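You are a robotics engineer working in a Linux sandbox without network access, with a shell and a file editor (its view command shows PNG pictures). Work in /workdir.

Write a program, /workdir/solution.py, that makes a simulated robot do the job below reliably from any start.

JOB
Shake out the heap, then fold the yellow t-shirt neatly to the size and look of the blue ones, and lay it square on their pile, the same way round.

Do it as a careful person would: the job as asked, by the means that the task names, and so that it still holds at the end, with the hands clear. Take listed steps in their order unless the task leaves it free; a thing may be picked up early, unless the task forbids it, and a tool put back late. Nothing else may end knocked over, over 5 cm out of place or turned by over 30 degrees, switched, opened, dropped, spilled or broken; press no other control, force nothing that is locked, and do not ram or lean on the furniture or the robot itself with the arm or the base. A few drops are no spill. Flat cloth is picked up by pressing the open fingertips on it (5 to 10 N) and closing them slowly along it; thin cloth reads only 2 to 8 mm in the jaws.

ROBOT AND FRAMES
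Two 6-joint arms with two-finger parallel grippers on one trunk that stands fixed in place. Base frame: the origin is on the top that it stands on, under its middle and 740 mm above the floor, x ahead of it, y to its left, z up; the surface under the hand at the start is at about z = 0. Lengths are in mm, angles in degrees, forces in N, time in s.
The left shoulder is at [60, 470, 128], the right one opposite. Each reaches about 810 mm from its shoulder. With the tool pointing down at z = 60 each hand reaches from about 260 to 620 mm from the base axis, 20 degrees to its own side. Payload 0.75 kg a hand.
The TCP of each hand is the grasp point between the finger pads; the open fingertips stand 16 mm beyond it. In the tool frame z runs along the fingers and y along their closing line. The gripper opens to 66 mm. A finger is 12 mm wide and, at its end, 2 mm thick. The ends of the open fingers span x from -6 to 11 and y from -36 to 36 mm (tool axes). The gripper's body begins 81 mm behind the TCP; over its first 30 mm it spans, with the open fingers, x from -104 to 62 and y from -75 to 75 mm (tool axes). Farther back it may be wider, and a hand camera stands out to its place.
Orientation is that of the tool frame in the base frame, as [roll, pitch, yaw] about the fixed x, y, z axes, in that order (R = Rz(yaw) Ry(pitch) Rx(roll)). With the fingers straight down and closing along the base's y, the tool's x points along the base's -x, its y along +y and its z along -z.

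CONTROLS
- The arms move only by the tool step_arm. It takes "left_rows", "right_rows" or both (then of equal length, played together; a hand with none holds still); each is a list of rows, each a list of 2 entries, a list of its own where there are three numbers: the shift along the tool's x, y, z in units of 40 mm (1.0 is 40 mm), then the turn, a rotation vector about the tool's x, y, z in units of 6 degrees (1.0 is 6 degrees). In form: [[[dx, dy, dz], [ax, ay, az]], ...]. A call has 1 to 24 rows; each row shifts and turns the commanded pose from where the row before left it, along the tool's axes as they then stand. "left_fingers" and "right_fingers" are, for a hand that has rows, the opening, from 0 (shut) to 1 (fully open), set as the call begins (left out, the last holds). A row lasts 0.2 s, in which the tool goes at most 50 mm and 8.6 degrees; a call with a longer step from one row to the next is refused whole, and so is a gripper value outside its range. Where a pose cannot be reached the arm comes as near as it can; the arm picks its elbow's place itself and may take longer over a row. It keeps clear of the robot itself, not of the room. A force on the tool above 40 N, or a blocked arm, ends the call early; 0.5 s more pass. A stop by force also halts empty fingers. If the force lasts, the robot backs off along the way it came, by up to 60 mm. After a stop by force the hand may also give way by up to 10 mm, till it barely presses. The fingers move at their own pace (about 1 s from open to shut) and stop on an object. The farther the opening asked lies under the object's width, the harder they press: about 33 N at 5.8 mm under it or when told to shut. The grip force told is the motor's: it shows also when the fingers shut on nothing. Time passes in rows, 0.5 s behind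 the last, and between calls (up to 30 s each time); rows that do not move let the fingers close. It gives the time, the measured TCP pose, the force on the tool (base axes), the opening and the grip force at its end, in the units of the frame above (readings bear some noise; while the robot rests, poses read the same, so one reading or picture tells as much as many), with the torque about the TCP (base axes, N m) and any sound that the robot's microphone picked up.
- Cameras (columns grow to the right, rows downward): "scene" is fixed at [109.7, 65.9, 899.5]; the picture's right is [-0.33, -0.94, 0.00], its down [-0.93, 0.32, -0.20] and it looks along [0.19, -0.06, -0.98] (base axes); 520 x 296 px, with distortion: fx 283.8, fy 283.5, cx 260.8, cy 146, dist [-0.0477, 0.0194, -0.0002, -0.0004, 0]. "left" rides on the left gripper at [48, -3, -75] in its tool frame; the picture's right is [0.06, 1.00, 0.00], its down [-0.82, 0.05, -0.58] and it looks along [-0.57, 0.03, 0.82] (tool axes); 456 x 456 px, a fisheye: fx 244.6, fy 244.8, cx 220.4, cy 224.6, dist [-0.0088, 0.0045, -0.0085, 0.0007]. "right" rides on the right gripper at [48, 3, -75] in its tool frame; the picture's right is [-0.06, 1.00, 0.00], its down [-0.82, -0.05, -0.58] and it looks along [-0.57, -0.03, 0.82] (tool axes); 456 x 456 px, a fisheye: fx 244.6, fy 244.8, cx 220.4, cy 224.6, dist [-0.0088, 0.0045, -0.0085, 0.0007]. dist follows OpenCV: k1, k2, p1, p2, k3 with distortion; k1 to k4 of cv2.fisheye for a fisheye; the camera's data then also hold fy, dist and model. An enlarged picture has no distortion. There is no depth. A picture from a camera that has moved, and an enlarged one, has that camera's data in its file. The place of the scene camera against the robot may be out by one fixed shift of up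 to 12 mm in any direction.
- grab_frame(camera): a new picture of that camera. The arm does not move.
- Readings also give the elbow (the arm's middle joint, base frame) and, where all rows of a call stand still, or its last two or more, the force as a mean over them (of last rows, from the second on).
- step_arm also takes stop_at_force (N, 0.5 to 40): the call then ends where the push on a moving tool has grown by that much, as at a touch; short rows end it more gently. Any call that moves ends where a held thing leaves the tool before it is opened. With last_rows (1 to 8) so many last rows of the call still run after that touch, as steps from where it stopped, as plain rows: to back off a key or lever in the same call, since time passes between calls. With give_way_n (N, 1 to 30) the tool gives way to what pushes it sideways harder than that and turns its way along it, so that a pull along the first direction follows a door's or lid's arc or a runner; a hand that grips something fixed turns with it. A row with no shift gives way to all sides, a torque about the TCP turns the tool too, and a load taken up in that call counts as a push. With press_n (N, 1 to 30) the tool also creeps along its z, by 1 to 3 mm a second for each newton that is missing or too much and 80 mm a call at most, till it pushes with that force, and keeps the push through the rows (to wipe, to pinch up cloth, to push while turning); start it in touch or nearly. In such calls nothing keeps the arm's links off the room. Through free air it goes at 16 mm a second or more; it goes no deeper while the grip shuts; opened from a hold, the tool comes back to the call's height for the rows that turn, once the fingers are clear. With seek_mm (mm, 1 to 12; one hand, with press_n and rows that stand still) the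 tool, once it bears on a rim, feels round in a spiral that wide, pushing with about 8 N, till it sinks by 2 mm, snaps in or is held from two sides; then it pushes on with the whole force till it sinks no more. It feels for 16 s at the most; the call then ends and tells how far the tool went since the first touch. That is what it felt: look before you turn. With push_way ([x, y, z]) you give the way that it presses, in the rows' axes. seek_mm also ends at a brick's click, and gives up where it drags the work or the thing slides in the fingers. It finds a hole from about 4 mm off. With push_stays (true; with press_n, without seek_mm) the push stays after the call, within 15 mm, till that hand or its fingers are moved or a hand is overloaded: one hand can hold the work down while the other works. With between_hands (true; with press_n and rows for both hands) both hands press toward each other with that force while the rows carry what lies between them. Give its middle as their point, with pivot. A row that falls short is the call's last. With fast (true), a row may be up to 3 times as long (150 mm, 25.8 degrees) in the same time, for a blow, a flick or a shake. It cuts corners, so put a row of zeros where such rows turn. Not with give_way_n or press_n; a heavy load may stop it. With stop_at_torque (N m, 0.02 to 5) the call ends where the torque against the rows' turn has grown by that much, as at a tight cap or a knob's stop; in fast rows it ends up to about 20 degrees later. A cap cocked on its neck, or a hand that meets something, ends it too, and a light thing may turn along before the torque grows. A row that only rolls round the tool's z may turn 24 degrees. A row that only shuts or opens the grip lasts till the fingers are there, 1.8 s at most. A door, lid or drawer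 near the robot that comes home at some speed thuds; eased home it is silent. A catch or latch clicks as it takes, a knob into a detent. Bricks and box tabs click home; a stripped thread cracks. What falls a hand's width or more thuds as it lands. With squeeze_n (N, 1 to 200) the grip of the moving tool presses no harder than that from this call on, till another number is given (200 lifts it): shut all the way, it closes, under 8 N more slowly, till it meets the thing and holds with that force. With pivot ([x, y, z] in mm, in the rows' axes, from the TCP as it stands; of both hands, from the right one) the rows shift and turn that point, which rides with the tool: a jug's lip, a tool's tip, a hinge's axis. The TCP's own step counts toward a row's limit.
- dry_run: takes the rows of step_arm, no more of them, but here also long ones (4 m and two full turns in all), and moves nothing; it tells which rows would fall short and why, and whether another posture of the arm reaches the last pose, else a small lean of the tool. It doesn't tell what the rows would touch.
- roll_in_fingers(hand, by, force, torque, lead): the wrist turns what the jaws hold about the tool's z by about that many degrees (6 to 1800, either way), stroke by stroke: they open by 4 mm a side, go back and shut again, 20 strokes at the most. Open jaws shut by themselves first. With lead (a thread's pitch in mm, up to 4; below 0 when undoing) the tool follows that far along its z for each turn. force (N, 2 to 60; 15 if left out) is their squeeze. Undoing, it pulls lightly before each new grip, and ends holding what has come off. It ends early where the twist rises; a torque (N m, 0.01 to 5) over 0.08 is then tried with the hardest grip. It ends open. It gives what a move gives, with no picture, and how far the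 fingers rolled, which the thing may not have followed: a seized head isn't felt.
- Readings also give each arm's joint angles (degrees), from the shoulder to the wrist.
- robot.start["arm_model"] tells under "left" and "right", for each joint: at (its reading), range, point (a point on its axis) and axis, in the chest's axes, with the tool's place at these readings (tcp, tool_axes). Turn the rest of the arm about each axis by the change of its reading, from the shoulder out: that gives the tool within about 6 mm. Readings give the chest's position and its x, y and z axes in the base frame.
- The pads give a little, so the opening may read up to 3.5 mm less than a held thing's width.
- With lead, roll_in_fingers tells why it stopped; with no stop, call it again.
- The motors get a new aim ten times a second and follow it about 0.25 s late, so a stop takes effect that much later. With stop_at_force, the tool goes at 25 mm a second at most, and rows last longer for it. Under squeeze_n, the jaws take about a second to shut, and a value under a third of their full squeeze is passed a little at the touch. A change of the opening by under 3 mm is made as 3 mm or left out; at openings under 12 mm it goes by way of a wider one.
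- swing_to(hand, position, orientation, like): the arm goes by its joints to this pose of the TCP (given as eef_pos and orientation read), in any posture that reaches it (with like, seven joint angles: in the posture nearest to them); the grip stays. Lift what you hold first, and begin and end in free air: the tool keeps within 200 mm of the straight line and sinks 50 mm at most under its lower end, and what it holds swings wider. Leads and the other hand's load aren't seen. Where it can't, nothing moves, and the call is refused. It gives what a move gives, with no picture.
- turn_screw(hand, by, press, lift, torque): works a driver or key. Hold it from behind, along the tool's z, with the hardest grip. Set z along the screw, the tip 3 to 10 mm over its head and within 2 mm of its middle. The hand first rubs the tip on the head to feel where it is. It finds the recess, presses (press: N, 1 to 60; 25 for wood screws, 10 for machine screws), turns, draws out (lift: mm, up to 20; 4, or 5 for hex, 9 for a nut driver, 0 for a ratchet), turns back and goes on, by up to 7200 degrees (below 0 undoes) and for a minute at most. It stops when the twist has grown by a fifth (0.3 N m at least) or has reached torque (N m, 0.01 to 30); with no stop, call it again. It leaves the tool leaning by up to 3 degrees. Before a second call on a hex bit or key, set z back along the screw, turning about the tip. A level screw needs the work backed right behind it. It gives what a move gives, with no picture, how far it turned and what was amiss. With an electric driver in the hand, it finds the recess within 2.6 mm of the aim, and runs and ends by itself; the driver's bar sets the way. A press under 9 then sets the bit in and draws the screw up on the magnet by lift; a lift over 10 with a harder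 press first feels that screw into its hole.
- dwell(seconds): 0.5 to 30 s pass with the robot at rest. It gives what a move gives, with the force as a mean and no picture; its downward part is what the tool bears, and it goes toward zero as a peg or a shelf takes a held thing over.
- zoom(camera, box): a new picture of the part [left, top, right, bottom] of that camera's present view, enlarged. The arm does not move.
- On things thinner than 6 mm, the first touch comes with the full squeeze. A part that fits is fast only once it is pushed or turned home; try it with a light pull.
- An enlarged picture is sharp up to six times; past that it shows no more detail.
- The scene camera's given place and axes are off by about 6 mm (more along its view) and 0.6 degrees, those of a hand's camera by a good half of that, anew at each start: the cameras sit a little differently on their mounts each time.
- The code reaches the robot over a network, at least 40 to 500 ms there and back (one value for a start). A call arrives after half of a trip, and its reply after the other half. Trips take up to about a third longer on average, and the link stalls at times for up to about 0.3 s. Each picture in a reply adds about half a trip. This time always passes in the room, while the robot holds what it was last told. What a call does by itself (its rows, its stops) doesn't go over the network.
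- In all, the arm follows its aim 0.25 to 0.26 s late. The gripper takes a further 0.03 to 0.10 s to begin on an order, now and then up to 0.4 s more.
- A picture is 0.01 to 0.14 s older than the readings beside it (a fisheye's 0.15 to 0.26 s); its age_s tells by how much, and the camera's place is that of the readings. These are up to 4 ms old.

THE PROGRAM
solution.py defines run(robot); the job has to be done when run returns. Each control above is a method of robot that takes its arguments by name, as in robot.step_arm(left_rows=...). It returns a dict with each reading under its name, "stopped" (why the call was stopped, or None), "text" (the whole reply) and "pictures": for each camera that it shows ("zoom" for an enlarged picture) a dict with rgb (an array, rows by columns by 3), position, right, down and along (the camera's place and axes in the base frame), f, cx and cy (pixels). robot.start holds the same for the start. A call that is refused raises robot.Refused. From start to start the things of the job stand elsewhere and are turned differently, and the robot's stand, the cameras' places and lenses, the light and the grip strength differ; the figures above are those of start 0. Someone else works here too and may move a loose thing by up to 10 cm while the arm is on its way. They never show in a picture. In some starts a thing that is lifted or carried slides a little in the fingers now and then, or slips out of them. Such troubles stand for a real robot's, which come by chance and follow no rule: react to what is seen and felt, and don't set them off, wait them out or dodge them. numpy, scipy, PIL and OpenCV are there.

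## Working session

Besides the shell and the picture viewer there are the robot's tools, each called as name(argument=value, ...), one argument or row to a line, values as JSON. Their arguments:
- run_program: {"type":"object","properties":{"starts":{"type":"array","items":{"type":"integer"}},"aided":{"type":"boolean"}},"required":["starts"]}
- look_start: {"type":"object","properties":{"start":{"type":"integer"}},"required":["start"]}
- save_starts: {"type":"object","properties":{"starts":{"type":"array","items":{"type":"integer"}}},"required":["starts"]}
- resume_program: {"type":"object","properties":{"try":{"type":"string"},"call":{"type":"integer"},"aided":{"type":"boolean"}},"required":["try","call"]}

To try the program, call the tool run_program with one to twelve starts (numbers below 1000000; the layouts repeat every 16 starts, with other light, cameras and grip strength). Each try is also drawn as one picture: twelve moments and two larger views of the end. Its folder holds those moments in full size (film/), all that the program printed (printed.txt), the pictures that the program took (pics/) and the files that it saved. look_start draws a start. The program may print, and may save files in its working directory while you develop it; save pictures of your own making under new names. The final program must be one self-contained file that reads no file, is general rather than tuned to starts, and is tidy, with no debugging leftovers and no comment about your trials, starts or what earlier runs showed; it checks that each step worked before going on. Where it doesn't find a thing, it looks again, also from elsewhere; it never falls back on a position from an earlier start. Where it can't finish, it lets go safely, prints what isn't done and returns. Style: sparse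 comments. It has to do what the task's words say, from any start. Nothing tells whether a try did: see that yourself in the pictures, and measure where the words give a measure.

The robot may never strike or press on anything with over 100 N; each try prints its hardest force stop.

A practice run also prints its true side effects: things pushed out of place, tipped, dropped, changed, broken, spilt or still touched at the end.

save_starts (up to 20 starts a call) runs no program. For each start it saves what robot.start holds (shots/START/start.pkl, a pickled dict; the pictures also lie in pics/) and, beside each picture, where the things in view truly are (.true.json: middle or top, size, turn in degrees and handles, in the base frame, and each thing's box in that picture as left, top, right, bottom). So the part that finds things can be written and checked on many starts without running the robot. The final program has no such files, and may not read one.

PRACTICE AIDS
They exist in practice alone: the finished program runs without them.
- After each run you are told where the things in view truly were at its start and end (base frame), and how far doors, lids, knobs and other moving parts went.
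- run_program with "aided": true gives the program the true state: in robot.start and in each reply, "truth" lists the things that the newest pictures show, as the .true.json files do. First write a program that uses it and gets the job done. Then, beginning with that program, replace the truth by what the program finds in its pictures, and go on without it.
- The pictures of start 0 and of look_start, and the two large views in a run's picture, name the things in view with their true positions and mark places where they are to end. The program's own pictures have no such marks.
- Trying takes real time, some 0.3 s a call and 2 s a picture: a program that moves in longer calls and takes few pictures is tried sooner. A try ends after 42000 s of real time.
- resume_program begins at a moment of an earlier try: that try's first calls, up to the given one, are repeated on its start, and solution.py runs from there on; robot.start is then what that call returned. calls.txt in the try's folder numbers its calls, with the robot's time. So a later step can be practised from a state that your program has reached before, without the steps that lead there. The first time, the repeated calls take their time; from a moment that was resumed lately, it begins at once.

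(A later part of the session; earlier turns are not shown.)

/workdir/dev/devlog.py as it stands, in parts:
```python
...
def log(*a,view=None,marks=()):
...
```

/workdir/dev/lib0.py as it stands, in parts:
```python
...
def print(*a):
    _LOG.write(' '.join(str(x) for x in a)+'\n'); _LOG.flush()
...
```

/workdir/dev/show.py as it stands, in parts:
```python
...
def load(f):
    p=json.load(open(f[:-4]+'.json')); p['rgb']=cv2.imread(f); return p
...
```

```bash
cd /workdir && python3 - <<'E'
import re,glob
for d in sorted(glob.glob('runs/030_*'))[:7]:
    L=[l for l in open(d+'/log.txt').read().split('\n') if l.startswith('  [')]
    print(d)
    for i,l in enumerate(L):
        if ' 5r P' in l:
            t=lambda k: float(re.search(r't=([\d.]+)',L[k]).group(1))
            wg=lambda k: ' '.join(re.findall(r'w[\d.]+ g[\d.]+',L[k])) if k<len(L) else ''
            print('   dt %.1f'%(t(i)-t(i-1)),'|',wg(i),'|',wg(i+1),'|',wg(i+2))
E
sed -n 80,90p runs/030_start3/calls.txt | cut -c1-400
```

```text
runs/030_start0
   dt 2.8 | w4.5 g32.5 | w4.2 g32.6 | w4.2 g33.3
   dt 6.5 | w3.1 g11.1 | w4.2 g32.6 w3.1 g10.9 | w4.2 g32.5 w3.1 g10.9
   dt 2.3 | w2.2 g32.4 w2.8 g33.6 | w2.2 g33.4 w2.8 g32.8 | w2.2 g32.8 w2.8 g33.1
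   dt 6.5 | w3.4 g12.4 w3.1 g32.8 | w3.4 g11.6 w3.1 g33.3 | w3.4 g11.8 w3.1 g33.0
   dt 1.7 | w1.7 g33.0 w2.5 g33.4 | w1.1 g32.9 w2.2 g33.5 | w23.0 g0.1 w23.2 g0.1
   dt 1.7 | w5.0 g32.7 | w5.0 g32.7 | w5.0 g32.6
   dt 1.7 | w5.0 g33.2 w6.2 g32.9 | w5.0 g33.0 w5.9 g32.6 | w4.8 g32.8 w5.6 g33.0
runs/030_start1
   dt 2.2 | w3.3 g33.0 | w3.1 g33.1 | w3.1 g33.0
   dt 6.4 | w3.3 g9.2 | w3.0 g33.1 w3.3 g8.9 | w3.0 g32.7 w3.3 g8.8
   dt 6.3 | w3.8 g12.2 w2.4 g32.7 | w3.6 g11.6 w2.2 g32.8 | w3.5 g11.8 w2.2 g33.4
   dt 6.4 | w3.8 g10.3 w3.6 g33.2 | w3.6 g9.1 w3.5 g33.5 | w3.6 g9.2 w3.5 g33.1
   dt 1.6 | w1.1 g33.3 w2.5 g33.2 | w0.9 g32.8 w2.5 g33.3 | w39.9 g0.1 w39.5 g0.0
runs/030_start10
   dt 2.3 | w3.4 g33.0 | w3.1 g33.0 | w3.1 g33.1
   dt 6.5 | w3.6 g13.6 | w3.1 g32.9 w3.6 g13.9 | w3.1 g32.8 w3.4 g13.7
   dt 6.5 | w2.6 g7.7 w3.1 g32.7 | w2.4 g7.2 w2.7 g33.1 | w2.6 g7.3 w2.7 g33.7
   dt 6.5 | w4.1 g12.2 w4.1 g9.7 | w4.1 g11.2 w3.9 g9.9 | w3.9 g11.1 w3.9 g9.3
   dt 1.7 | w0.0 g26.0 w2.0 g32.6 | w39.6 g0.0 w39.8 g0.2 | w40.0 g0.2 w40.0 g0.1
   dt 1.7 | w3.1 g32.3 w2.0 g32.9 | w2.9 g32.9 w2.0 g33.1 | w23.0 g0.1 w23.0 g0.0
   dt 1.6 | w4.4 g33.1 | w4.4 g32.9 | w4.2 g32.8
   dt 1.7 | w1.5 g33.5 w3.6 g32.9 | w1.5 g32.7 w3.2 g33.3 | w1.4 g33.3 w2.9 g32.9
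runs/030_start11
   dt 3.0 | w3.5 g22.4 | w3.2 g21.9 | w3.2 g22.9
   dt 3.4 | w3.4 g21.6 | w3.1 g21.9 w3.2 g22.0 | w3.1 g22.2 w3.2 g22.1
   dt 3.1 | w3.6 g21.8 w2.9 g22.5 | w3.4 g22.1 w2.7 g22.0 | w3.4 g21.8 w2.7 g21.9
   dt 6.6 | w4.6 g6.2 w4.6 g5.5 | w3.9 g4.8 w4.2 g4.7 | w4.3 g6.0 w4.3 g5.4
   dt 1.9 | w0.0 g15.3 w2.4 g22.1 | w40.0 g0.2 w39.1 g0.1 | w40.0 g0.1 w39.3 g0.0
   dt 1.8 | w2.2 g21.9 w2.2 g22.1 | w2.2 g21.9 w2.2 g21.8 | w23.2 g0.0 w23.2 g0.0
   dt 1.8 | w5.2 g21.4 | w5.0 g21.7 | w5.2 g22.2
   dt 1.9 | w6.0 g22.2 w6.9 g22.0 | w5.7 g21.4 w6.4 g22.2 | w5.2 g21.9 w5.6 g21.7
runs/030_start2
   dt 2.8 | w5.0 g20.0 | w4.6 g20.0 | w4.6 g20.0
   dt 3.2 | w3.8 g19.8 | w4.6 g20.3 w3.8 g19.5 | w4.6 g20.1 w3.8 g19.9
   dt 2.8 | w3.0 g19.6 w2.1 g19.9 | w3.0 g19.7 w2.1 g20.1 | w3.0 g19.3 w1.9 g19.8
   dt 6.3 | w4.6 g5.6 w3.4 g19.7 | w4.3 g5.0 w3.3 g20.0 | w4.3 g5.6 w3.3 g20.1
   dt 6.4 | w3.8 g5.0 w3.8 g19.9 | w3.4 g3.7 w3.4 g19.7 | w3.4 g4.3 w3.4 g19.8
   dt 6.4 | w4.0 g7.9 w4.0 g6.6 | w3.8 g6.9 w3.9 g6.9 | w3.8 g7.7 w4.0 g7.0
   dt 1.6 | w2.2 g19.8 w2.1 g20.0 | w2.1 g19.9 w2.2 g20.1 | w23.1 g0.1 w23.2 g0.0
   dt 1.5 | w5.7 g20.3 | w5.4 g19.5 | w5.4 g20.1
   dt 1.6 | w7.2 g20.1 w7.0 g20.2 | w6.9 g20.0 w6.8 g20.2 | w6.8 g19.7 w6.5 g19.9
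runs/030_start3
   dt 2.3 | w4.8 g21.4 | w4.4 g21.2 | w4.4 g20.6
   dt 2.6 | w6.1 g12.2 | w4.9 g21.1 | w4.9 g21.0
   dt 6.5 | w3.6 g6.8 | w4.8 g20.8 w3.4 g6.7 | w4.8 g21.4 w3.4 g6.8
   dt 2.3 | w4.0 g20.9 | w3.8 g21.1 | w3.8 g20.7
   dt 2.7 | w2.3 g21.0 | w3.6 g20.8 w2.5 g20.9 | w3.6 g20.8 w2.5 g21.0
   dt 6.4 | w2.9 g6.3 w3.0 g21.2 | w2.7 g5.6 w2.9 g21.0 | w2.7 g5.7 w2.9 g21.2
   dt 6.5 | w4.0 g6.8 w3.6 g6.0 | w3.6 g6.2 w2.7 g4.1 | w3.6 g6.2 w2.7 g4.0
   dt 6.5 | w4.4 g5.5 w3.0 g3.1 | w4.0 g4.5 w2.9 g3.0 | w4.0 g4.1 w2.9 g3.2
   dt 6.5 | w3.2 g20.7 w2.5 g8.7 | w3.0 g20.9 w2.5 g9.6 | w3.0 g20.9 w2.5 g9.3
   dt 6.5 | w4.2 g6.7 | w4.2 g6.6 | w4.0 g6.2
   dt 2.3 | w2.7 g20.9 | w4.0 g6.2 w2.5 g20.9 | w4.0 g6.2 w2.5 g21.1
runs/030_start4
   dt 2.5 | w3.4 g23.9 | w3.0 g23.9 | w3.0 g24.1
   dt 6.6 | w3.8 g7.7 | w3.0 g24.2 w3.7 g7.3 | w3.0 g23.9 w3.7 g7.6
   dt 6.6 | w2.6 g5.6 w3.8 g24.4 | w2.4 g5.2 w3.5 g23.5 | w2.4 g6.0 w3.4 g24.2
   dt 6.6 | w3.7 g8.9 w3.7 g23.6 | w3.5 g8.5 w3.5 g24.2 | w3.7 g8.4 w3.5 g24.0
   dt 1.8 | w2.9 g23.9 w2.1 g24.3 | w2.7 g24.1 w2.1 g24.2 | w22.7 g0.1 w23.0 g0.1
   dt 1.9 | w4.8 g23.8 | w4.6 g23.9 | w4.6 g24.2
   dt 1.8 | w1.8 g23.7 w7.4 g24.5 | w1.8 g24.1 w6.7 g24.0 | w1.4 g24.4 w6.1 g23.8
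80 168.7 s grab_frame
81 169.9 s step_arm
82 171.3 s step_arm
83 172.6 s step_arm
84 179.1 s step_arm
85 182.4 s step_arm
86 187.0 s step_arm
87 188.3 s step_arm
88 189.6 s step_arm
89 192.3 s step_arm
90 192.5 s zoom
```

```bash
cd /workdir && python3 - <<'E'
import pickle,glob,numpy as np
for d in sorted(glob.glob('runs/032_*'))+['runs/030_start5']:
    R=pickle.load(open(d+'/rec.pkl','rb')); last=None; print(d)
    for r in R:
        if r['name']!='zoom' or not r['truth']: continue
        B=[(np.array(t['centre']),t['yaw']-90) for t in r['truth'] if 'blue' in t['name']]
        if len(B)<2: continue
        if last is None or max(np.linalg.norm(a[0]-b[0]) for a,b in zip(B,last))>15:
            print('   n',r['n'],'v',r['v']+1,[(b[0].astype(int).tolist(),b[1]) for b in B]); last=B
E
sed -n 1,22p runs/032_start24/log.txt | cut -c1-170
```

```text
runs/032_start12
   n 3 v 1 [([323, -369, 31], -18.0), ([313, -370, 10], -21.0)]
runs/032_start13
   n 3 v 1 [([273, -326, 31], 3.0), ([261, -332, 10], 0.0)]
   n 54 v 14 [([253, -350, 10], 2.0), ([242, -312, 31], -5.0)]
   n 87 v 26 [([264, -357, 10], -4.0), ([223, -308, 31], -12.0)]
   n 145 v 46 [([265, -359, 10], -4.0), ([204, -299, 37], -10.0)]
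runs/032_start14
   n 3 v 1 [([325, -353, 31], -2.0), ([315, -353, 10], -5.0)]
   n 189 v 46 [([310, -383, 31], 1.0), ([303, -378, 10], -3.0)]
runs/032_start15
   n 3 v 1 [([254, -301, 31], -4.0), ([244, -301, 10], -6.0)]
   n 52 v 14 [([237, -318, 10], -10.0), ([223, -294, 31], -13.0)]
   n 103 v 30 [([220, -310, 31], -15.0), ([238, -319, 10], -10.0)]
runs/032_start16
   n 3 v 1 [([310, -349, 31], 3.0), ([298, -355, 10], 1.0)]
   n 68 v 22 [([289, -339, 31], 11.0), ([277, -367, 10], 3.0)]
   n 90 v 30 [([-103, 185, 10], -73.0), ([268, -381, 10], 1.0)]
   n 207 v 61 [([251, -180, 10], -6.0), ([-103, 185, 10], -73.0)]
runs/032_start17
   n 3 v 1 [([339, -425, 31], -9.0), ([330, -422, 10], -11.0)]
runs/032_start18
   n 3 v 1 [([305, -359, 31], 25.0), ([298, -365, 10], 22.0)]
   n 57 v 14 [([299, -380, 10], 21.0), ([283, -337, 31], 17.0)]
   n 78 v 22 [([299, -389, 31], 30.0), ([306, -416, 10], 20.0)]
runs/032_start19
   n 3 v 1 [([325, -299, 31], 21.0), ([317, -307, 10], 18.0)]
   n 10 v 2 [([334, -331, 31], 17.0), ([325, -339, 10], 16.0)]
   n 65 v 15 [([331, -352, 31], 16.0), ([323, -355, 10], 15.0)]
runs/032_start20
   n 3 v 1 [([308, -346, 31], 27.0), ([302, -351, 10], 24.0)]
   n 80 v 22 [([301, -364, 31], 28.0), ([298, -361, 10], 25.0)]
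   n 148 v 42 [([296, -370, 10], 22.0), ([296, -376, 31], 22.0)]
   n 157 v 42 [([296, -376, 31], 22.0), ([296, -370, 10], 22.0)]
runs/032_start21
   n 3 v 1 [([330, -344, 31], -5.0), ([320, -343, 10], -7.0)]
   n 63 v 18 [([325, -365, 31], -1.0), ([316, -361, 10], -4.0)]
runs/032_start22
   n 3 v 1 [([305, -332, 31], -24.0), ([296, -337, 10], -26.0)]
   n 160 v 42 [([298, -350, 31], -14.0), ([288, -347, 10], -19.0)]
runs/032_start24
   n 3 v 1 [([268, -294, 31], 33.0), ([263, -299, 10], 30.0)]
   n 10 v 2 [([295, -342, 31], 28.0), ([289, -345, 10], 27.0)]
   n 64 v 15 [([302, -367, 10], 31.0), ([419, -326, 29], -5.0)]
runs/030_start5
   n 3 v 1 [([330, -344, 31], -5.0), ([320, -343, 10], -7.0)]
   n 94 v 25 [([429, -156, 31], -37.0), ([424, -155, 10], -41.0)]
   n 101 v 26 [([247, -106, 31], 1.0), ([240, -107, 10], -3.0)]
   n 108 v 27 [([252, -163, 31], 7.0), ([243, -169, 10], 3.0)]
   n 118 v 31 [([236, -145, 31], 4.0), ([229, -148, 10], 0.0)]
   n 126 v 33 [([232, -202, 31], -1.0), ([226, -202, 10], -5.0)]
   n 136 v 37 [([222, -182, 31], -3.0), ([216, -179, 10], -8.0)]
   n 144 v 39 [([218, -221, 31], -4.0), ([211, -218, 10], -9.0)]
  [2 t=2.7 +2] 8r  L[270 499 188] F[5 0 2] w66.1 g0.2 R[ 271 -500  228] F[5 0 2] w66.1 g0.0 
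<v01> pile [ 265. -297.] 33 0.955 1.0 [([268.0, -294.0, 31.0], 33.0), ([263.0, -299.0, 10.0], 30.0)]
push 270 54 -10
  [4 t=6.3 +2] 12r  R[ 200 -148  122] F[0 0 3] w66.1 g0.0 
  [6 t=8.6 +5] 6r  R[ 200 -145   30] F[-1  0  3] w66.1 g0.0 
  [7 t=10.9 +4] 8r  R[ 274 -239   22] F[ 3  7 -2] w66.1 g0.0 
  [8 t=12.4 +2] 4r  R[ 262 -213  150] F[ 0  0 -4] w66.1 g0.1 
  [9 t=15.3 +2] 11r  R[ 267 -499  224] F[-3  0 -4] w66.1 g0.0 
<v02> pile [ 292. -346.] 28 0.958 1.0 [([295.0, -342.0, 31.0], 28.0), ([289.0, -345.0, 10.0], 27.0)]
<v03> lie [189.  78. 236. 360.  -1.] 0.364 False False
    truth {'own_corners': [[208, 27, 1], [258, 47, 2], [368, 29, 1], [212, -38, 1]], 'neck': [281, 19, 56], 'lies_open': 0.18, 'top_z': 117, 'corners': [[372, 26, 11], [2
  [12 t=20.1 +3] 14r  L[377  30  59] F[ 1 -2  2] w40.0 g0.0 
<v04> sight left [355.  30.] [-3.98477879  0.34862297] 0.96 [0. 0. 3.]
  [14 t=21.6 +7] 2r  L[359  31  25] F[ 4 -7  1] w40.0 g0.1 
  [15 t=23.2 +24] 4r P L[360  29  21] F[ 1 -2  4] w40.0 g0.1 
  [16 t=24.5 +21] 3r P L[361  28  19] F[ 2 -3 10] w40.3 g0.6 
  [17 t=26.6 +35] 5r P L[364  30  20] F[ 2 -1  9] w3.2 g32.7 
  [18 t=30.7 +91] 17r  L[ 190 -106  532] F[ -2  10 -10] w3.2 g33.2 
  [19 t=33.2 +44] 9r F L[ 188 -107  532] F[ -2  10 -12] w3.2 g33.1 
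  [20 t=38.2 +77] 21r  L[418 467  50] F[-6  0 -1] w2.9 g33.1 
<v05> rope [335.  59.] 416
    truth {'own_corners': [[345, 46, 2], [223, 231, 2], [432, 462, 30], [255, 131, 1]], 'neck': [375, 320, 2], 'lies_open': 0.35, 'top_z': 58, 'corners': [[432, 462, 30],
```

```bash
cd /workdir && ls && wc -l src/* src_v2/* && cat dev/build.sh && cat src/a_head.py src/b_arms.py
```

```text
__pycache__
dev
pics
runs
shots
solution.py
src
src_v1
src_v2
start0
tmp
    41 src/a_head.py
   167 src/b_arms.py
   104 src/c_view.py
   116 src/d_shirt.py
    51 src/d_tpile.py
   222 src/e_hands.py
   165 src/e_open.py
    96 src/f_fold.py
   149 src/g_stack.py
    34 src/h_job.py
    41 src_v2/a_head.py
   163 src_v2/b_arms.py
   104 src_v2/c_view.py
   116 src_v2/d_shirt.py
    56 src_v2/d_tpile.py
   204 src_v2/e_hands.py
   156 src_v2/e_open.py
    74 src_v2/f_fold.py
   129 src_v2/g_stack.py
    34 src_v2/h_job.py
  2222 total
#!/bin/bash
cd /workdir; cat src/a_head.py dev/devlog.py src/[b-y]_*.py dev/xc.py dev/$1.py > solution.py
"""Shake out a heaped yellow t-shirt, fold it like the blue ones and lay it on their pile.

Lengths are in mm and angles in degrees, in the base frame. Places of a hand are those of its fingertips.
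"""
import cv2
import numpy as np
from scipy import ndimage, optimize, stats
from scipy.spatial.transform import Rotation

HANDS = ("left", "right")
SIDES = {"left": 1, "right": -1}


class Setback(Exception):
    """A step did not work; the hands let go and the robot looks again."""


class Miss(Setback):
    """A grip did not come about, and the shirt lies undisturbed."""


def unit(v):
    v = np.asarray(v, float)
    return v / (np.linalg.norm(v) + 1e-9)


def heading(v):
    return np.degrees(np.arctan2(v[1], v[0]))


def along(angle):
    return np.array([np.cos(np.radians(angle)), np.sin(np.radians(angle))])


def wrap(angle, period=360.0):
    return (angle + period / 2) % period - period / 2


def distance(a, b):
    return float(np.linalg.norm(np.asarray(a)[:2] - np.asarray(b)[:2]))


# ---------------------------------------------------------------- arms

SHOULDER = {"left": np.array([60.0, 470.0, 128.0]), "right": np.array([60.0, -470.0, 128.0])}
UPPER_ARM, FOREARM, WRIST_TO_TIP, TCP_TO_TIP = 306.0, 300.0, 216.0, 16.0
LONGEST_SPAN = 588.0
ROW_TURN, ROLL_RANGE = 8.2, 167.0
UPRIGHT = dict.fromkeys(HANDS, (0.0, 0.0))
PARK = {"left": (270.0, 500.0, 170.0), "right": (270.0, -500.0, 210.0)}


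def bearing(hand, tips):
    d = np.asarray(tips, float)[..., :2] - SHOULDER[hand][:2]
    return np.degrees(np.arctan2(d[..., 1], d[..., 0]))


def free_yaw(hand, place, angle):
    """The angle as a yaw within the wrist's range at that place."""
    return float(bearing(hand, place) + wrap(angle - bearing(hand, place)))


def tool_axis(leans):
    """The fingers' direction for a lean: a level vector that points where the tips point, its length in degrees."""
    angle = np.linalg.norm(leans, axis=-1, keepdims=True) + 1e-9
    return np.concatenate([leans / angle * np.sin(np.radians(angle)), -np.cos(np.radians(angle))], axis=-1)


def posture(hand, tips, axis):
    """Shoulder-to-wrist length, the upper arm's rise and the forearm's direction for these fingertips."""
    wrist = tips - SHOULDER[hand] - WRIST_TO_TIP * axis
    out, span = np.linalg.norm(wrist[..., :2], axis=-1), np.linalg.norm(wrist, axis=-1)
    cosine = (UPPER_ARM ** 2 + span ** 2 - FOREARM ** 2) / (2 * UPPER_ARM * span)
    rise = np.arctan2(wrist[..., 2], out) + np.arccos(np.clip(cosine, -1, 1))
    elbow = UPPER_ARM * np.concatenate([wrist[..., :2] * (np.cos(rise) / out)[..., None], np.sin(rise)[..., None]], -1)
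    return span, np.degrees(rise), (wrist - elbow) / FOREARM


def reaching_leans(hand, tips, wanted=(0.0, 0.0)):
    """The wanted leans, with as much outward lean added as each place needs; NaN where none reaches it."""
    tips = np.atleast_2d(tips)
    leans = np.reshape(wanted, (-1, 1, 2)) + np.arange(131.0)[:, None] * along(bearing(hand, tips)).T[:, None]
    axis = tool_axis(leans)
    span, rise, forearm = posture(hand, tips[:, None], axis)
    ok = (span < LONGEST_SPAN) & (rise > 13) & (np.sum(forearm * axis, axis=-1) > -0.45)
    return np.where(ok.any(1)[:, None], leans[np.arange(len(tips)), ok.argmax(1)], np.nan)


def tool_poses(hand, tips, leans, yaws, twists):
    """TCP places and tool rotations for rows of fingertip places, leans, yaws and small extra turns."""
    out, toward, axis = bearing(hand, tips), np.degrees(np.arctan2(leans[:, 1], leans[:, 0])), tool_axis(leans)

    def turned(yaw):
        return Rotation.from_euler("ZYZ", np.c_[toward, 180 - np.linalg.norm(leans, axis=1), toward - yaw], degrees=True)

    hinge, closing = np.cross(posture(hand, tips, axis)[2], axis), turned(out).apply([0, 1, 0])
    roll = np.degrees(np.arctan2(np.sum(np.cross(hinge, closing) * axis, axis=1), np.sum(hinge * closing, axis=1)))
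    middle = out + np.clip(wrap(roll, 180), -60, 60)
    turns = Rotation.from_rotvec(twists) * turned(np.clip(yaws, middle - ROLL_RANGE, middle + ROLL_RANGE))
    return tips - turns.apply([0, 0, TCP_TO_TIP]), turns


class Arms:
    """Moves the fingertips along ways given in the scene camera's frame."""

    def __init__(self, robot):
        self.robot = robot
        self.readings = dict(robot.start)
        self.offset = {h: np.zeros(3) for h in HANDS}
        self.command = {h: self.pose(h) for h in HANDS}
        self.yaw = {h: heading(-self.pose(h)[1].apply([1, 0, 0])) for h in HANDS}
        self.lean = {h: np.zeros(2) for h in HANDS}

    def pose(self, hand):
        return (np.array(self.readings[hand + "_eef_pos"], float),
                Rotation.from_euler("xyz", self.readings[hand + "_orientation"], degrees=True))

    def tip(self, hand, commanded=False):
        tcp, turn = self.command[hand] if commanded else self.pose(hand)
        return tcp + turn.apply([0, 0, TCP_TO_TIP]) - self.offset[hand]

    def lag(self, hand):
        """How far the soft joints leave the fingertips behind their command."""
        return self.tip(hand, True) - self.tip(hand)

    def width(self, hand):
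        return self.readings[hand + "_grip_width"]

    def play(self, poses, fingers=None, **options):
        count = len(next(iter(poses.values())))
        for first in range(0, count, 24):
            call = dict(options)
            for hand, path in poses.items():
                call[hand + "_rows"] = [self._row(hand, *pose) for pose in path[first:first + 24]]
                if fingers is not None:
                    call[hand + "_fingers"] = fingers
            try:
                reply = self.robot.step_arm(**call)
            except self.robot.Refused as refusal:
                reply = {"stopped": f"refused: {refusal}"}
            self.readings.update(reply)
            trouble = reply["stopped"] or next((k for k in reply if "out of reach" in k), None)
            for hand in poses:
                if trouble or "press_n" in options or np.linalg.norm(self.lag(hand)) > 40:
                    self.command[hand] = self.pose(hand)
            if trouble:
                raise Setback(trouble)

    def _row(self, hand, tcp, turn):
        last_tcp, last_turn = self.command[hand]
        self.command[hand] = (tcp, turn)
        return [(last_turn.inv().apply(tcp - last_tcp) / 40).tolist(),
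                ((last_turn.inv() * turn).as_rotvec(degrees=True) / 6).tolist()]

    def stay(self, hands, rows=1, fingers=None, **options):
        self.play({h: [self.command[h]] * rows for h in hands}, fingers, **options)

    def move(self, ways, yaws=None, fingers=None, pace=48.0, rest=0, leans=None, **options):
        """Take each hand through its list of places, in step, turning it to its yaw on the way."""
        ways = {h: np.vstack([self.tip(h, True), way]) + self.offset[h] for h, way in ways.items()}
        legs = np.max([np.linalg.norm(np.diff(way, axis=0), axis=1) for way in ways.values()], axis=0)
        knots = np.r_[0, np.cumsum(legs + 0.01)]
        share = np.linspace(0, 1, int(knots[-1] / 6) + 20)
        tracks, effort = {}, 1e-6
        for hand, way in ways.items():
            tips = np.stack([np.interp(share * knots[-1], knots, column) for column in way.T], axis=1)
            out = tips[:, :2] - SHOULDER[hand][:2]
            nearest = np.interp(tips[:, 2:], (0, 120, 260), (202, 175, 130))
            tips[:, :2] += out * np.maximum(nearest / np.linalg.norm(out, axis=1, keepdims=True) - 1, 0)
            tips[0] = way[0]
            wanted = np.asarray((leans or self.lean)[hand], float)
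            lean = reaching_leans(hand, tips, self.lean[hand] + np.outer(share, wanted - self.lean[hand]))
            beyond = np.isnan(lean[:, 0])
            if beyond[len(beyond) // 4:].any():
                raise Setback(f"the {hand} hand cannot reach {way[-1].round()}")
            lean[beyond] = lean[~beyond][0]
            yaw = self.yaw[hand] + share * ((yaws or self.yaw)[hand] - self.yaw[hand])
            first = tool_poses(hand, tips[:1], lean[:1], yaw[:1], np.zeros((1, 3)))[1][0]
            twists = np.outer(1 - share, (self.command[hand][1] * first.inv()).as_rotvec())
            tracks[hand] = np.c_[tips, lean, yaw, twists]
            tcps, turns = tool_poses(hand, tips, lean, yaw, twists)
            effort = np.maximum(effort, np.linalg.norm(np.diff(tcps, axis=0), axis=1) / pace)
            effort = np.maximum(effort, np.degrees((turns[:-1].inv() * turns[1:]).magnitude()) / ROW_TURN)
        effort = np.r_[0, np.cumsum(effort)]
        marks = np.r_[np.linspace(0, effort[-1], int(effort[-1]) + 2)[1:], [effort[-1]] * rest]
        poses = {}
        for hand, track in tracks.items():
            rows = np.stack([np.interp(marks, effort, column) for column in track.T], axis=1)
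            tcps, turns = tool_poses(hand, rows[:, :3], rows[:, 3:5], rows[:, 5], rows[:, 6:])
            poses[hand] = [(tcps[i], turns[i]) for i in range(len(marks))]
            self.yaw[hand] = rows[-1, 5]
            self.lean[hand] = np.asarray((leans or self.lean)[hand], float)
        self.play(poses, fingers, **options)

    def shake(self, hands, stroke):
        swings = (0.8, 1.0, 0.2, 0.0, 0.8, 1.0, 0.2, 0.0, 0.0)
        self.play({h: [(self.command[h][0] + k * np.asarray(stroke), self.command[h][1]) for k in swings]
                   for h in hands}, fast=True)

    def park(self, hands=HANDS):
        ways = {}
        for hand in hands:
            x, y, z = self.tip(hand)
            if distance((x, y), PARK[hand]) > 30:
                ways[hand] = [(x, y, max(z, 110)), PARK[hand]]
        if ways:
            self.move(ways, {"left": -30.0, "right": 30.0}, leans=UPRIGHT)
```

```bash
cd /workdir && cat src/c_view.py src/d_shirt.py
```

```text
# ---------------------------------------------------------------- pictures

CELL = 2.0
WORK_AREA = (-20, 580, -320, 500)


def around(place, half):
    return place[0] - half, place[0] + half, place[1] - half, place[1] + half


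def project(picture, points):
    """Pixels of base-frame points, and whether each lies in the picture."""
    d = np.asarray(points, float) - np.asarray(picture["position"])
    x, y, z = (d @ np.asarray(picture[axis]) for axis in ("right", "down", "along"))
    k = picture.get("dist")
    if picture.get("model") == "fisheye":
        r = np.hypot(x, y) + 1e-9
        angle = np.arctan2(r, z)
        scale = angle * np.polyval([*k[::-1], 1], angle ** 2) / r
        u, v, seen = x * scale, y * scale, angle < 0.98
    else:
        u, v = x / np.maximum(z, 1), y / np.maximum(z, 1)
        r2 = u * u + v * v
        seen = r2 < 2.5
        if k is not None and len(k):
            scale = 1 + k[0] * r2 + k[1] * r2 ** 2 + k[4] * r2 ** 3
            u, v = (u * scale + 2 * k[2] * u * v + k[3] * (r2 + 2 * u * u),
                    v * scale + k[2] * (r2 + 2 * v * v) + 2 * k[3] * u * v)
    u, v = u * picture["f"] + picture["cx"], v * picture.get("fy", picture["f"]) + picture["cy"]
    rows, columns = picture["rgb"].shape[:2]
    return u, v, seen & (u > 1) & (v > 1) & (u < columns - 2) & (v < rows - 2)


def largest_part(mask):
    labels, count = ndimage.label(mask)
    if not count:
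        return mask
    return ndimage.binary_fill_holes(labels == np.bincount(labels[mask]).argmax())


def paint(polygons, shape, origin, cell):
    image = np.zeros(shape, "u1")
    for polygon in polygons:
        cv2.fillPoly(image, [((polygon - origin) / cell * 16)[:, ::-1].round().astype("i4")], 1, shift=4)
    return image > 0


def overlap(a, b):
    return np.count_nonzero(a & b) / max(np.count_nonzero(a | b), 1)


def climb(score, values, steps, rounds):
    """The best score near the given values, and the values that give it."""
    simplex = np.asarray(values, float) + np.vstack([np.zeros(len(steps)), np.diag(steps)])
    found = optimize.minimize(lambda v: -score(v), simplex[0], method="Nelder-Mead",
                              options={"initial_simplex": simplex, "maxfev": rounds})
    return -found.fun, found.x


class TopView:
    """A picture laid onto a level plane; cell (i, j) lies at origin + CELL * (i, j)."""

    def __init__(self, picture, area=WORK_AREA, height=4.0):
        self.origin = np.array([area[0], area[2]], float)
        self.camera, self.height = np.asarray(picture["position"], float), height
        x, y = np.meshgrid(np.arange(area[0], area[1], CELL), np.arange(area[2], area[3], CELL), indexing="ij")
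        self.places = np.stack([x, y], axis=-1)
        self.points = np.dstack([x, y, np.full_like(x, height)])
        u, v, self.seen = project(picture, self.points)
        self.rgb = cv2.remap(picture["rgb"], u.astype("f4"), v.astype("f4"), cv2.INTER_LINEAR)
        self.rgb[~self.seen] = 0

    def colour(self, hues, saturation):
        hue, sat, value = cv2.split(cv2.cvtColor(cv2.GaussianBlur(self.rgb, (3, 3), 0), cv2.COLOR_RGB2HSV))
        return (hue >= hues[0]) & (hue <= hues[1]) & (sat > saturation) & (value > 35) & self.seen

    def yellow(self):
        return largest_part(self.colour((13, 32), 112) | self.red())

    def red(self):
        return self.colour((0, 8), 110) | self.colour((172, 180), 110)

    def blue(self):
        return largest_part(self.colour((98, 118), 75))

    def shown_at(self, places, height):
        """Where places at another height show in this view."""
        return self.camera[:2] + (places - self.camera[:2]) * (self.camera[2] - self.height) / (self.camera[2] - height)

    def at(self, image, places, outside=0.0):
        cells = (np.asarray(places, float) - self.origin) / CELL
        return ndimage.map_coordinates(image.astype("f4"), np.moveaxis(cells, -1, 0), order=1, cval=outside)


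def view_past_fingers(picture, tcp, turn, area, height):
    """The top view from a hand's camera, without what the fingers hide."""
    view = TopView(picture, area, height)
    camera = turn.inv().apply(np.asarray(picture["position"]) - tcp)
    rays = (view.points - tcp) @ turn.as_matrix() - camera
    x, y, _ = np.moveaxis(camera + rays * (TCP_TO_TIP - camera[2]) / np.maximum(rays[..., 2:], 1), -1, 0)
    view.seen &= x > 15 - 0.3 * np.maximum(np.abs(y) - 30, 0)
    return view


# ---------------------------------------------------------------- the shirt's shape

# Half of the flat shirt's outline as (across, down from the collar's tips).
HALF = np.array([(0, 16), (30, 11), (52, 0), (74, 18), (132, 45), (190, 80), (242, 120), (201, 188), (160, 180),
                 (157, 437)], float)
OUTLINE = np.vstack([HALF[1:], HALF[::-1] * (-1, 1)])
SLEEVE_TIP, HEM_CORNER, PRINT = HALF[6], HALF[9], np.array([0.0, 110.0])


def clip_polygon(polygon, heights):
    """The part of a polygon whose corners' heights are below zero."""
    after, next_heights = np.roll(polygon, -1, axis=0), np.roll(heights, -1)
    cuts = polygon + (after - polygon) * (heights / (heights - next_heights + 1e-9))[:, None]
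    keep = np.stack([heights <= 0, heights * next_heights < 0], axis=1)
    return np.stack([polygon, cuts], axis=1)[keep]


class Lie:
    """How the shirt lies: the place and heading of its middle, and one straight fold or none."""

    MIDDLE = np.array([0.0, 220.0])

    def __init__(self, x, y, angle, fold_angle, fold_distance):
        self.values = np.array([x, y, angle, fold_angle, fold_distance])
        self.middle = self.values[:2]
        self.across, self.down = along(angle - 90), along(angle)
        self.normal = along(fold_angle)
        self.far = 1 if self.across[0] > 0 else -1
        self.fit = 0.0

    def beyond_fold(self, points):
        return (np.asarray(points, float) - self.MIDDLE) @ self.normal - self.values[4]

    def place(self, points):
        """Where points of the flat shirt lie on the table."""
        points = np.asarray(points, float)
        folded = points - self.MIDDLE - 2 * np.maximum(self.beyond_fold(points), 0)[..., None] * self.normal
        return self.middle + folded @ np.array([self.across, self.down])

    def locate(self, places):
        """Where places on the table lie on the shirt's unfolded part."""
        return (np.asarray(places, float) - self.middle) @ np.array([self.across, self.down]).T + self.MIDDLE

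    def is_clear(self, point):
        """Whether no distant part of the shirt lies over or under this point."""
        beyond = self.beyond_fold(point)
        twin = point - 2 * beyond * self.normal
        return abs(beyond) < 40 or cv2.pointPolygonTest(OUTLINE.astype("f4"), twin.tolist(), True) < -8

    def parts(self):
        heights = self.beyond_fold(OUTLINE)
        return [self.place(p) for p in (clip_polygon(OUTLINE, heights), clip_polygon(OUTLINE, -heights)) if len(p) > 2]


def fit_lie(view, cloth):
    """The lie whose outline covers the seen cloth best; its fit is the shared area over the joint one."""
    centre = view.places[cloth].mean(0)

    def refine(values, step, rounds):
        real, seen = cloth[::step, ::step], view.seen[::step, ::step]
        return climb(lambda v: overlap(paint(Lie(*v).parts(), real.shape, view.origin, CELL * step) & seen, real),
                     values, np.array([14, 14, 5, 6, 12]) * step / 3, rounds)

    folds = [(a, d) for a in range(0, 360, 12) for d in (0, 25, 50, 80, 110, 140)] + [(0, 400)]
    angles = np.arange(0, 360, 8)
    turns = np.array([(along(a - 90), along(a)) for a in angles])
    known = ndimage.uniform_filter(np.where(view.seen, cloth, 0.5), 5)
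    guesses = []
    for fold in folds:
        points = np.argwhere(paint(Lie(0, 0, 90, *fold).parts(), (56, 56), -420, 15)) * 15.0 - 420
        middle = points.mean(0)
        shared = view.at(known, centre + (points - middle) @ turns).sum(1) * 15 ** 2
        best = shared.argmax()
        joint = len(points) * 15 ** 2 + cloth.sum() * CELL ** 2 - shared[best]
        guesses.append((shared[best] / joint, [*centre - middle @ turns[best], angles[best], *fold]))

    ranked = sorted(guesses, key=lambda g: -g[0])[:14]
    ranked = sorted((refine(v, 3, 110) for _, v in ranked), key=lambda g: -g[0])[:3]
    fit, values = max((refine(v, 1, 160) for _, v in ranked), key=lambda g: g[0])
    lie = Lie(*values)
    lie.fit = fit
    return lie


class Band:
    """The partly folded shirt, measured from its outline; its way leads from the collar to the other end."""

    def __init__(self, points, way):
        self.points, self.way = points, way
        for _ in range(2):
            self.way = unit(self.middle(self.length() - 45) - self.middle(70))

    def length(self):
        return np.ptp(self.points @ self.way)

    def sides(self, depth, span=20):
        """Both side edges at a depth from the collar's tips."""
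        down, across = self.points @ self.way, along(heading(self.way) + 90)
        near = np.abs(down - down.min() - depth) < span
        if not near.any():
            raise Setback("the shirt is not folded into a band")
        return self.way * (down.min() + depth) + np.outer(np.percentile(self.points[near] @ across, (1, 99)), across)

    def middle(self, depth):
        return self.sides(depth).mean(0)

    def width(self, depth):
        return distance(*self.sides(depth)) + 4

    def bulge(self):
        """How far anything sticks out beyond the straight run of either side."""
        depths = np.arange(55, self.length() - 25, 8)
        edges = np.array([self.sides(d, 5) for d in depths]) @ along(heading(self.way) + 90) * (-1, 1)
        rests = [edge - stats.theilslopes(edge, depths)[0] * depths for edge in edges.T]
        return max(rest.max() - np.median(rest) for rest in rests)
```

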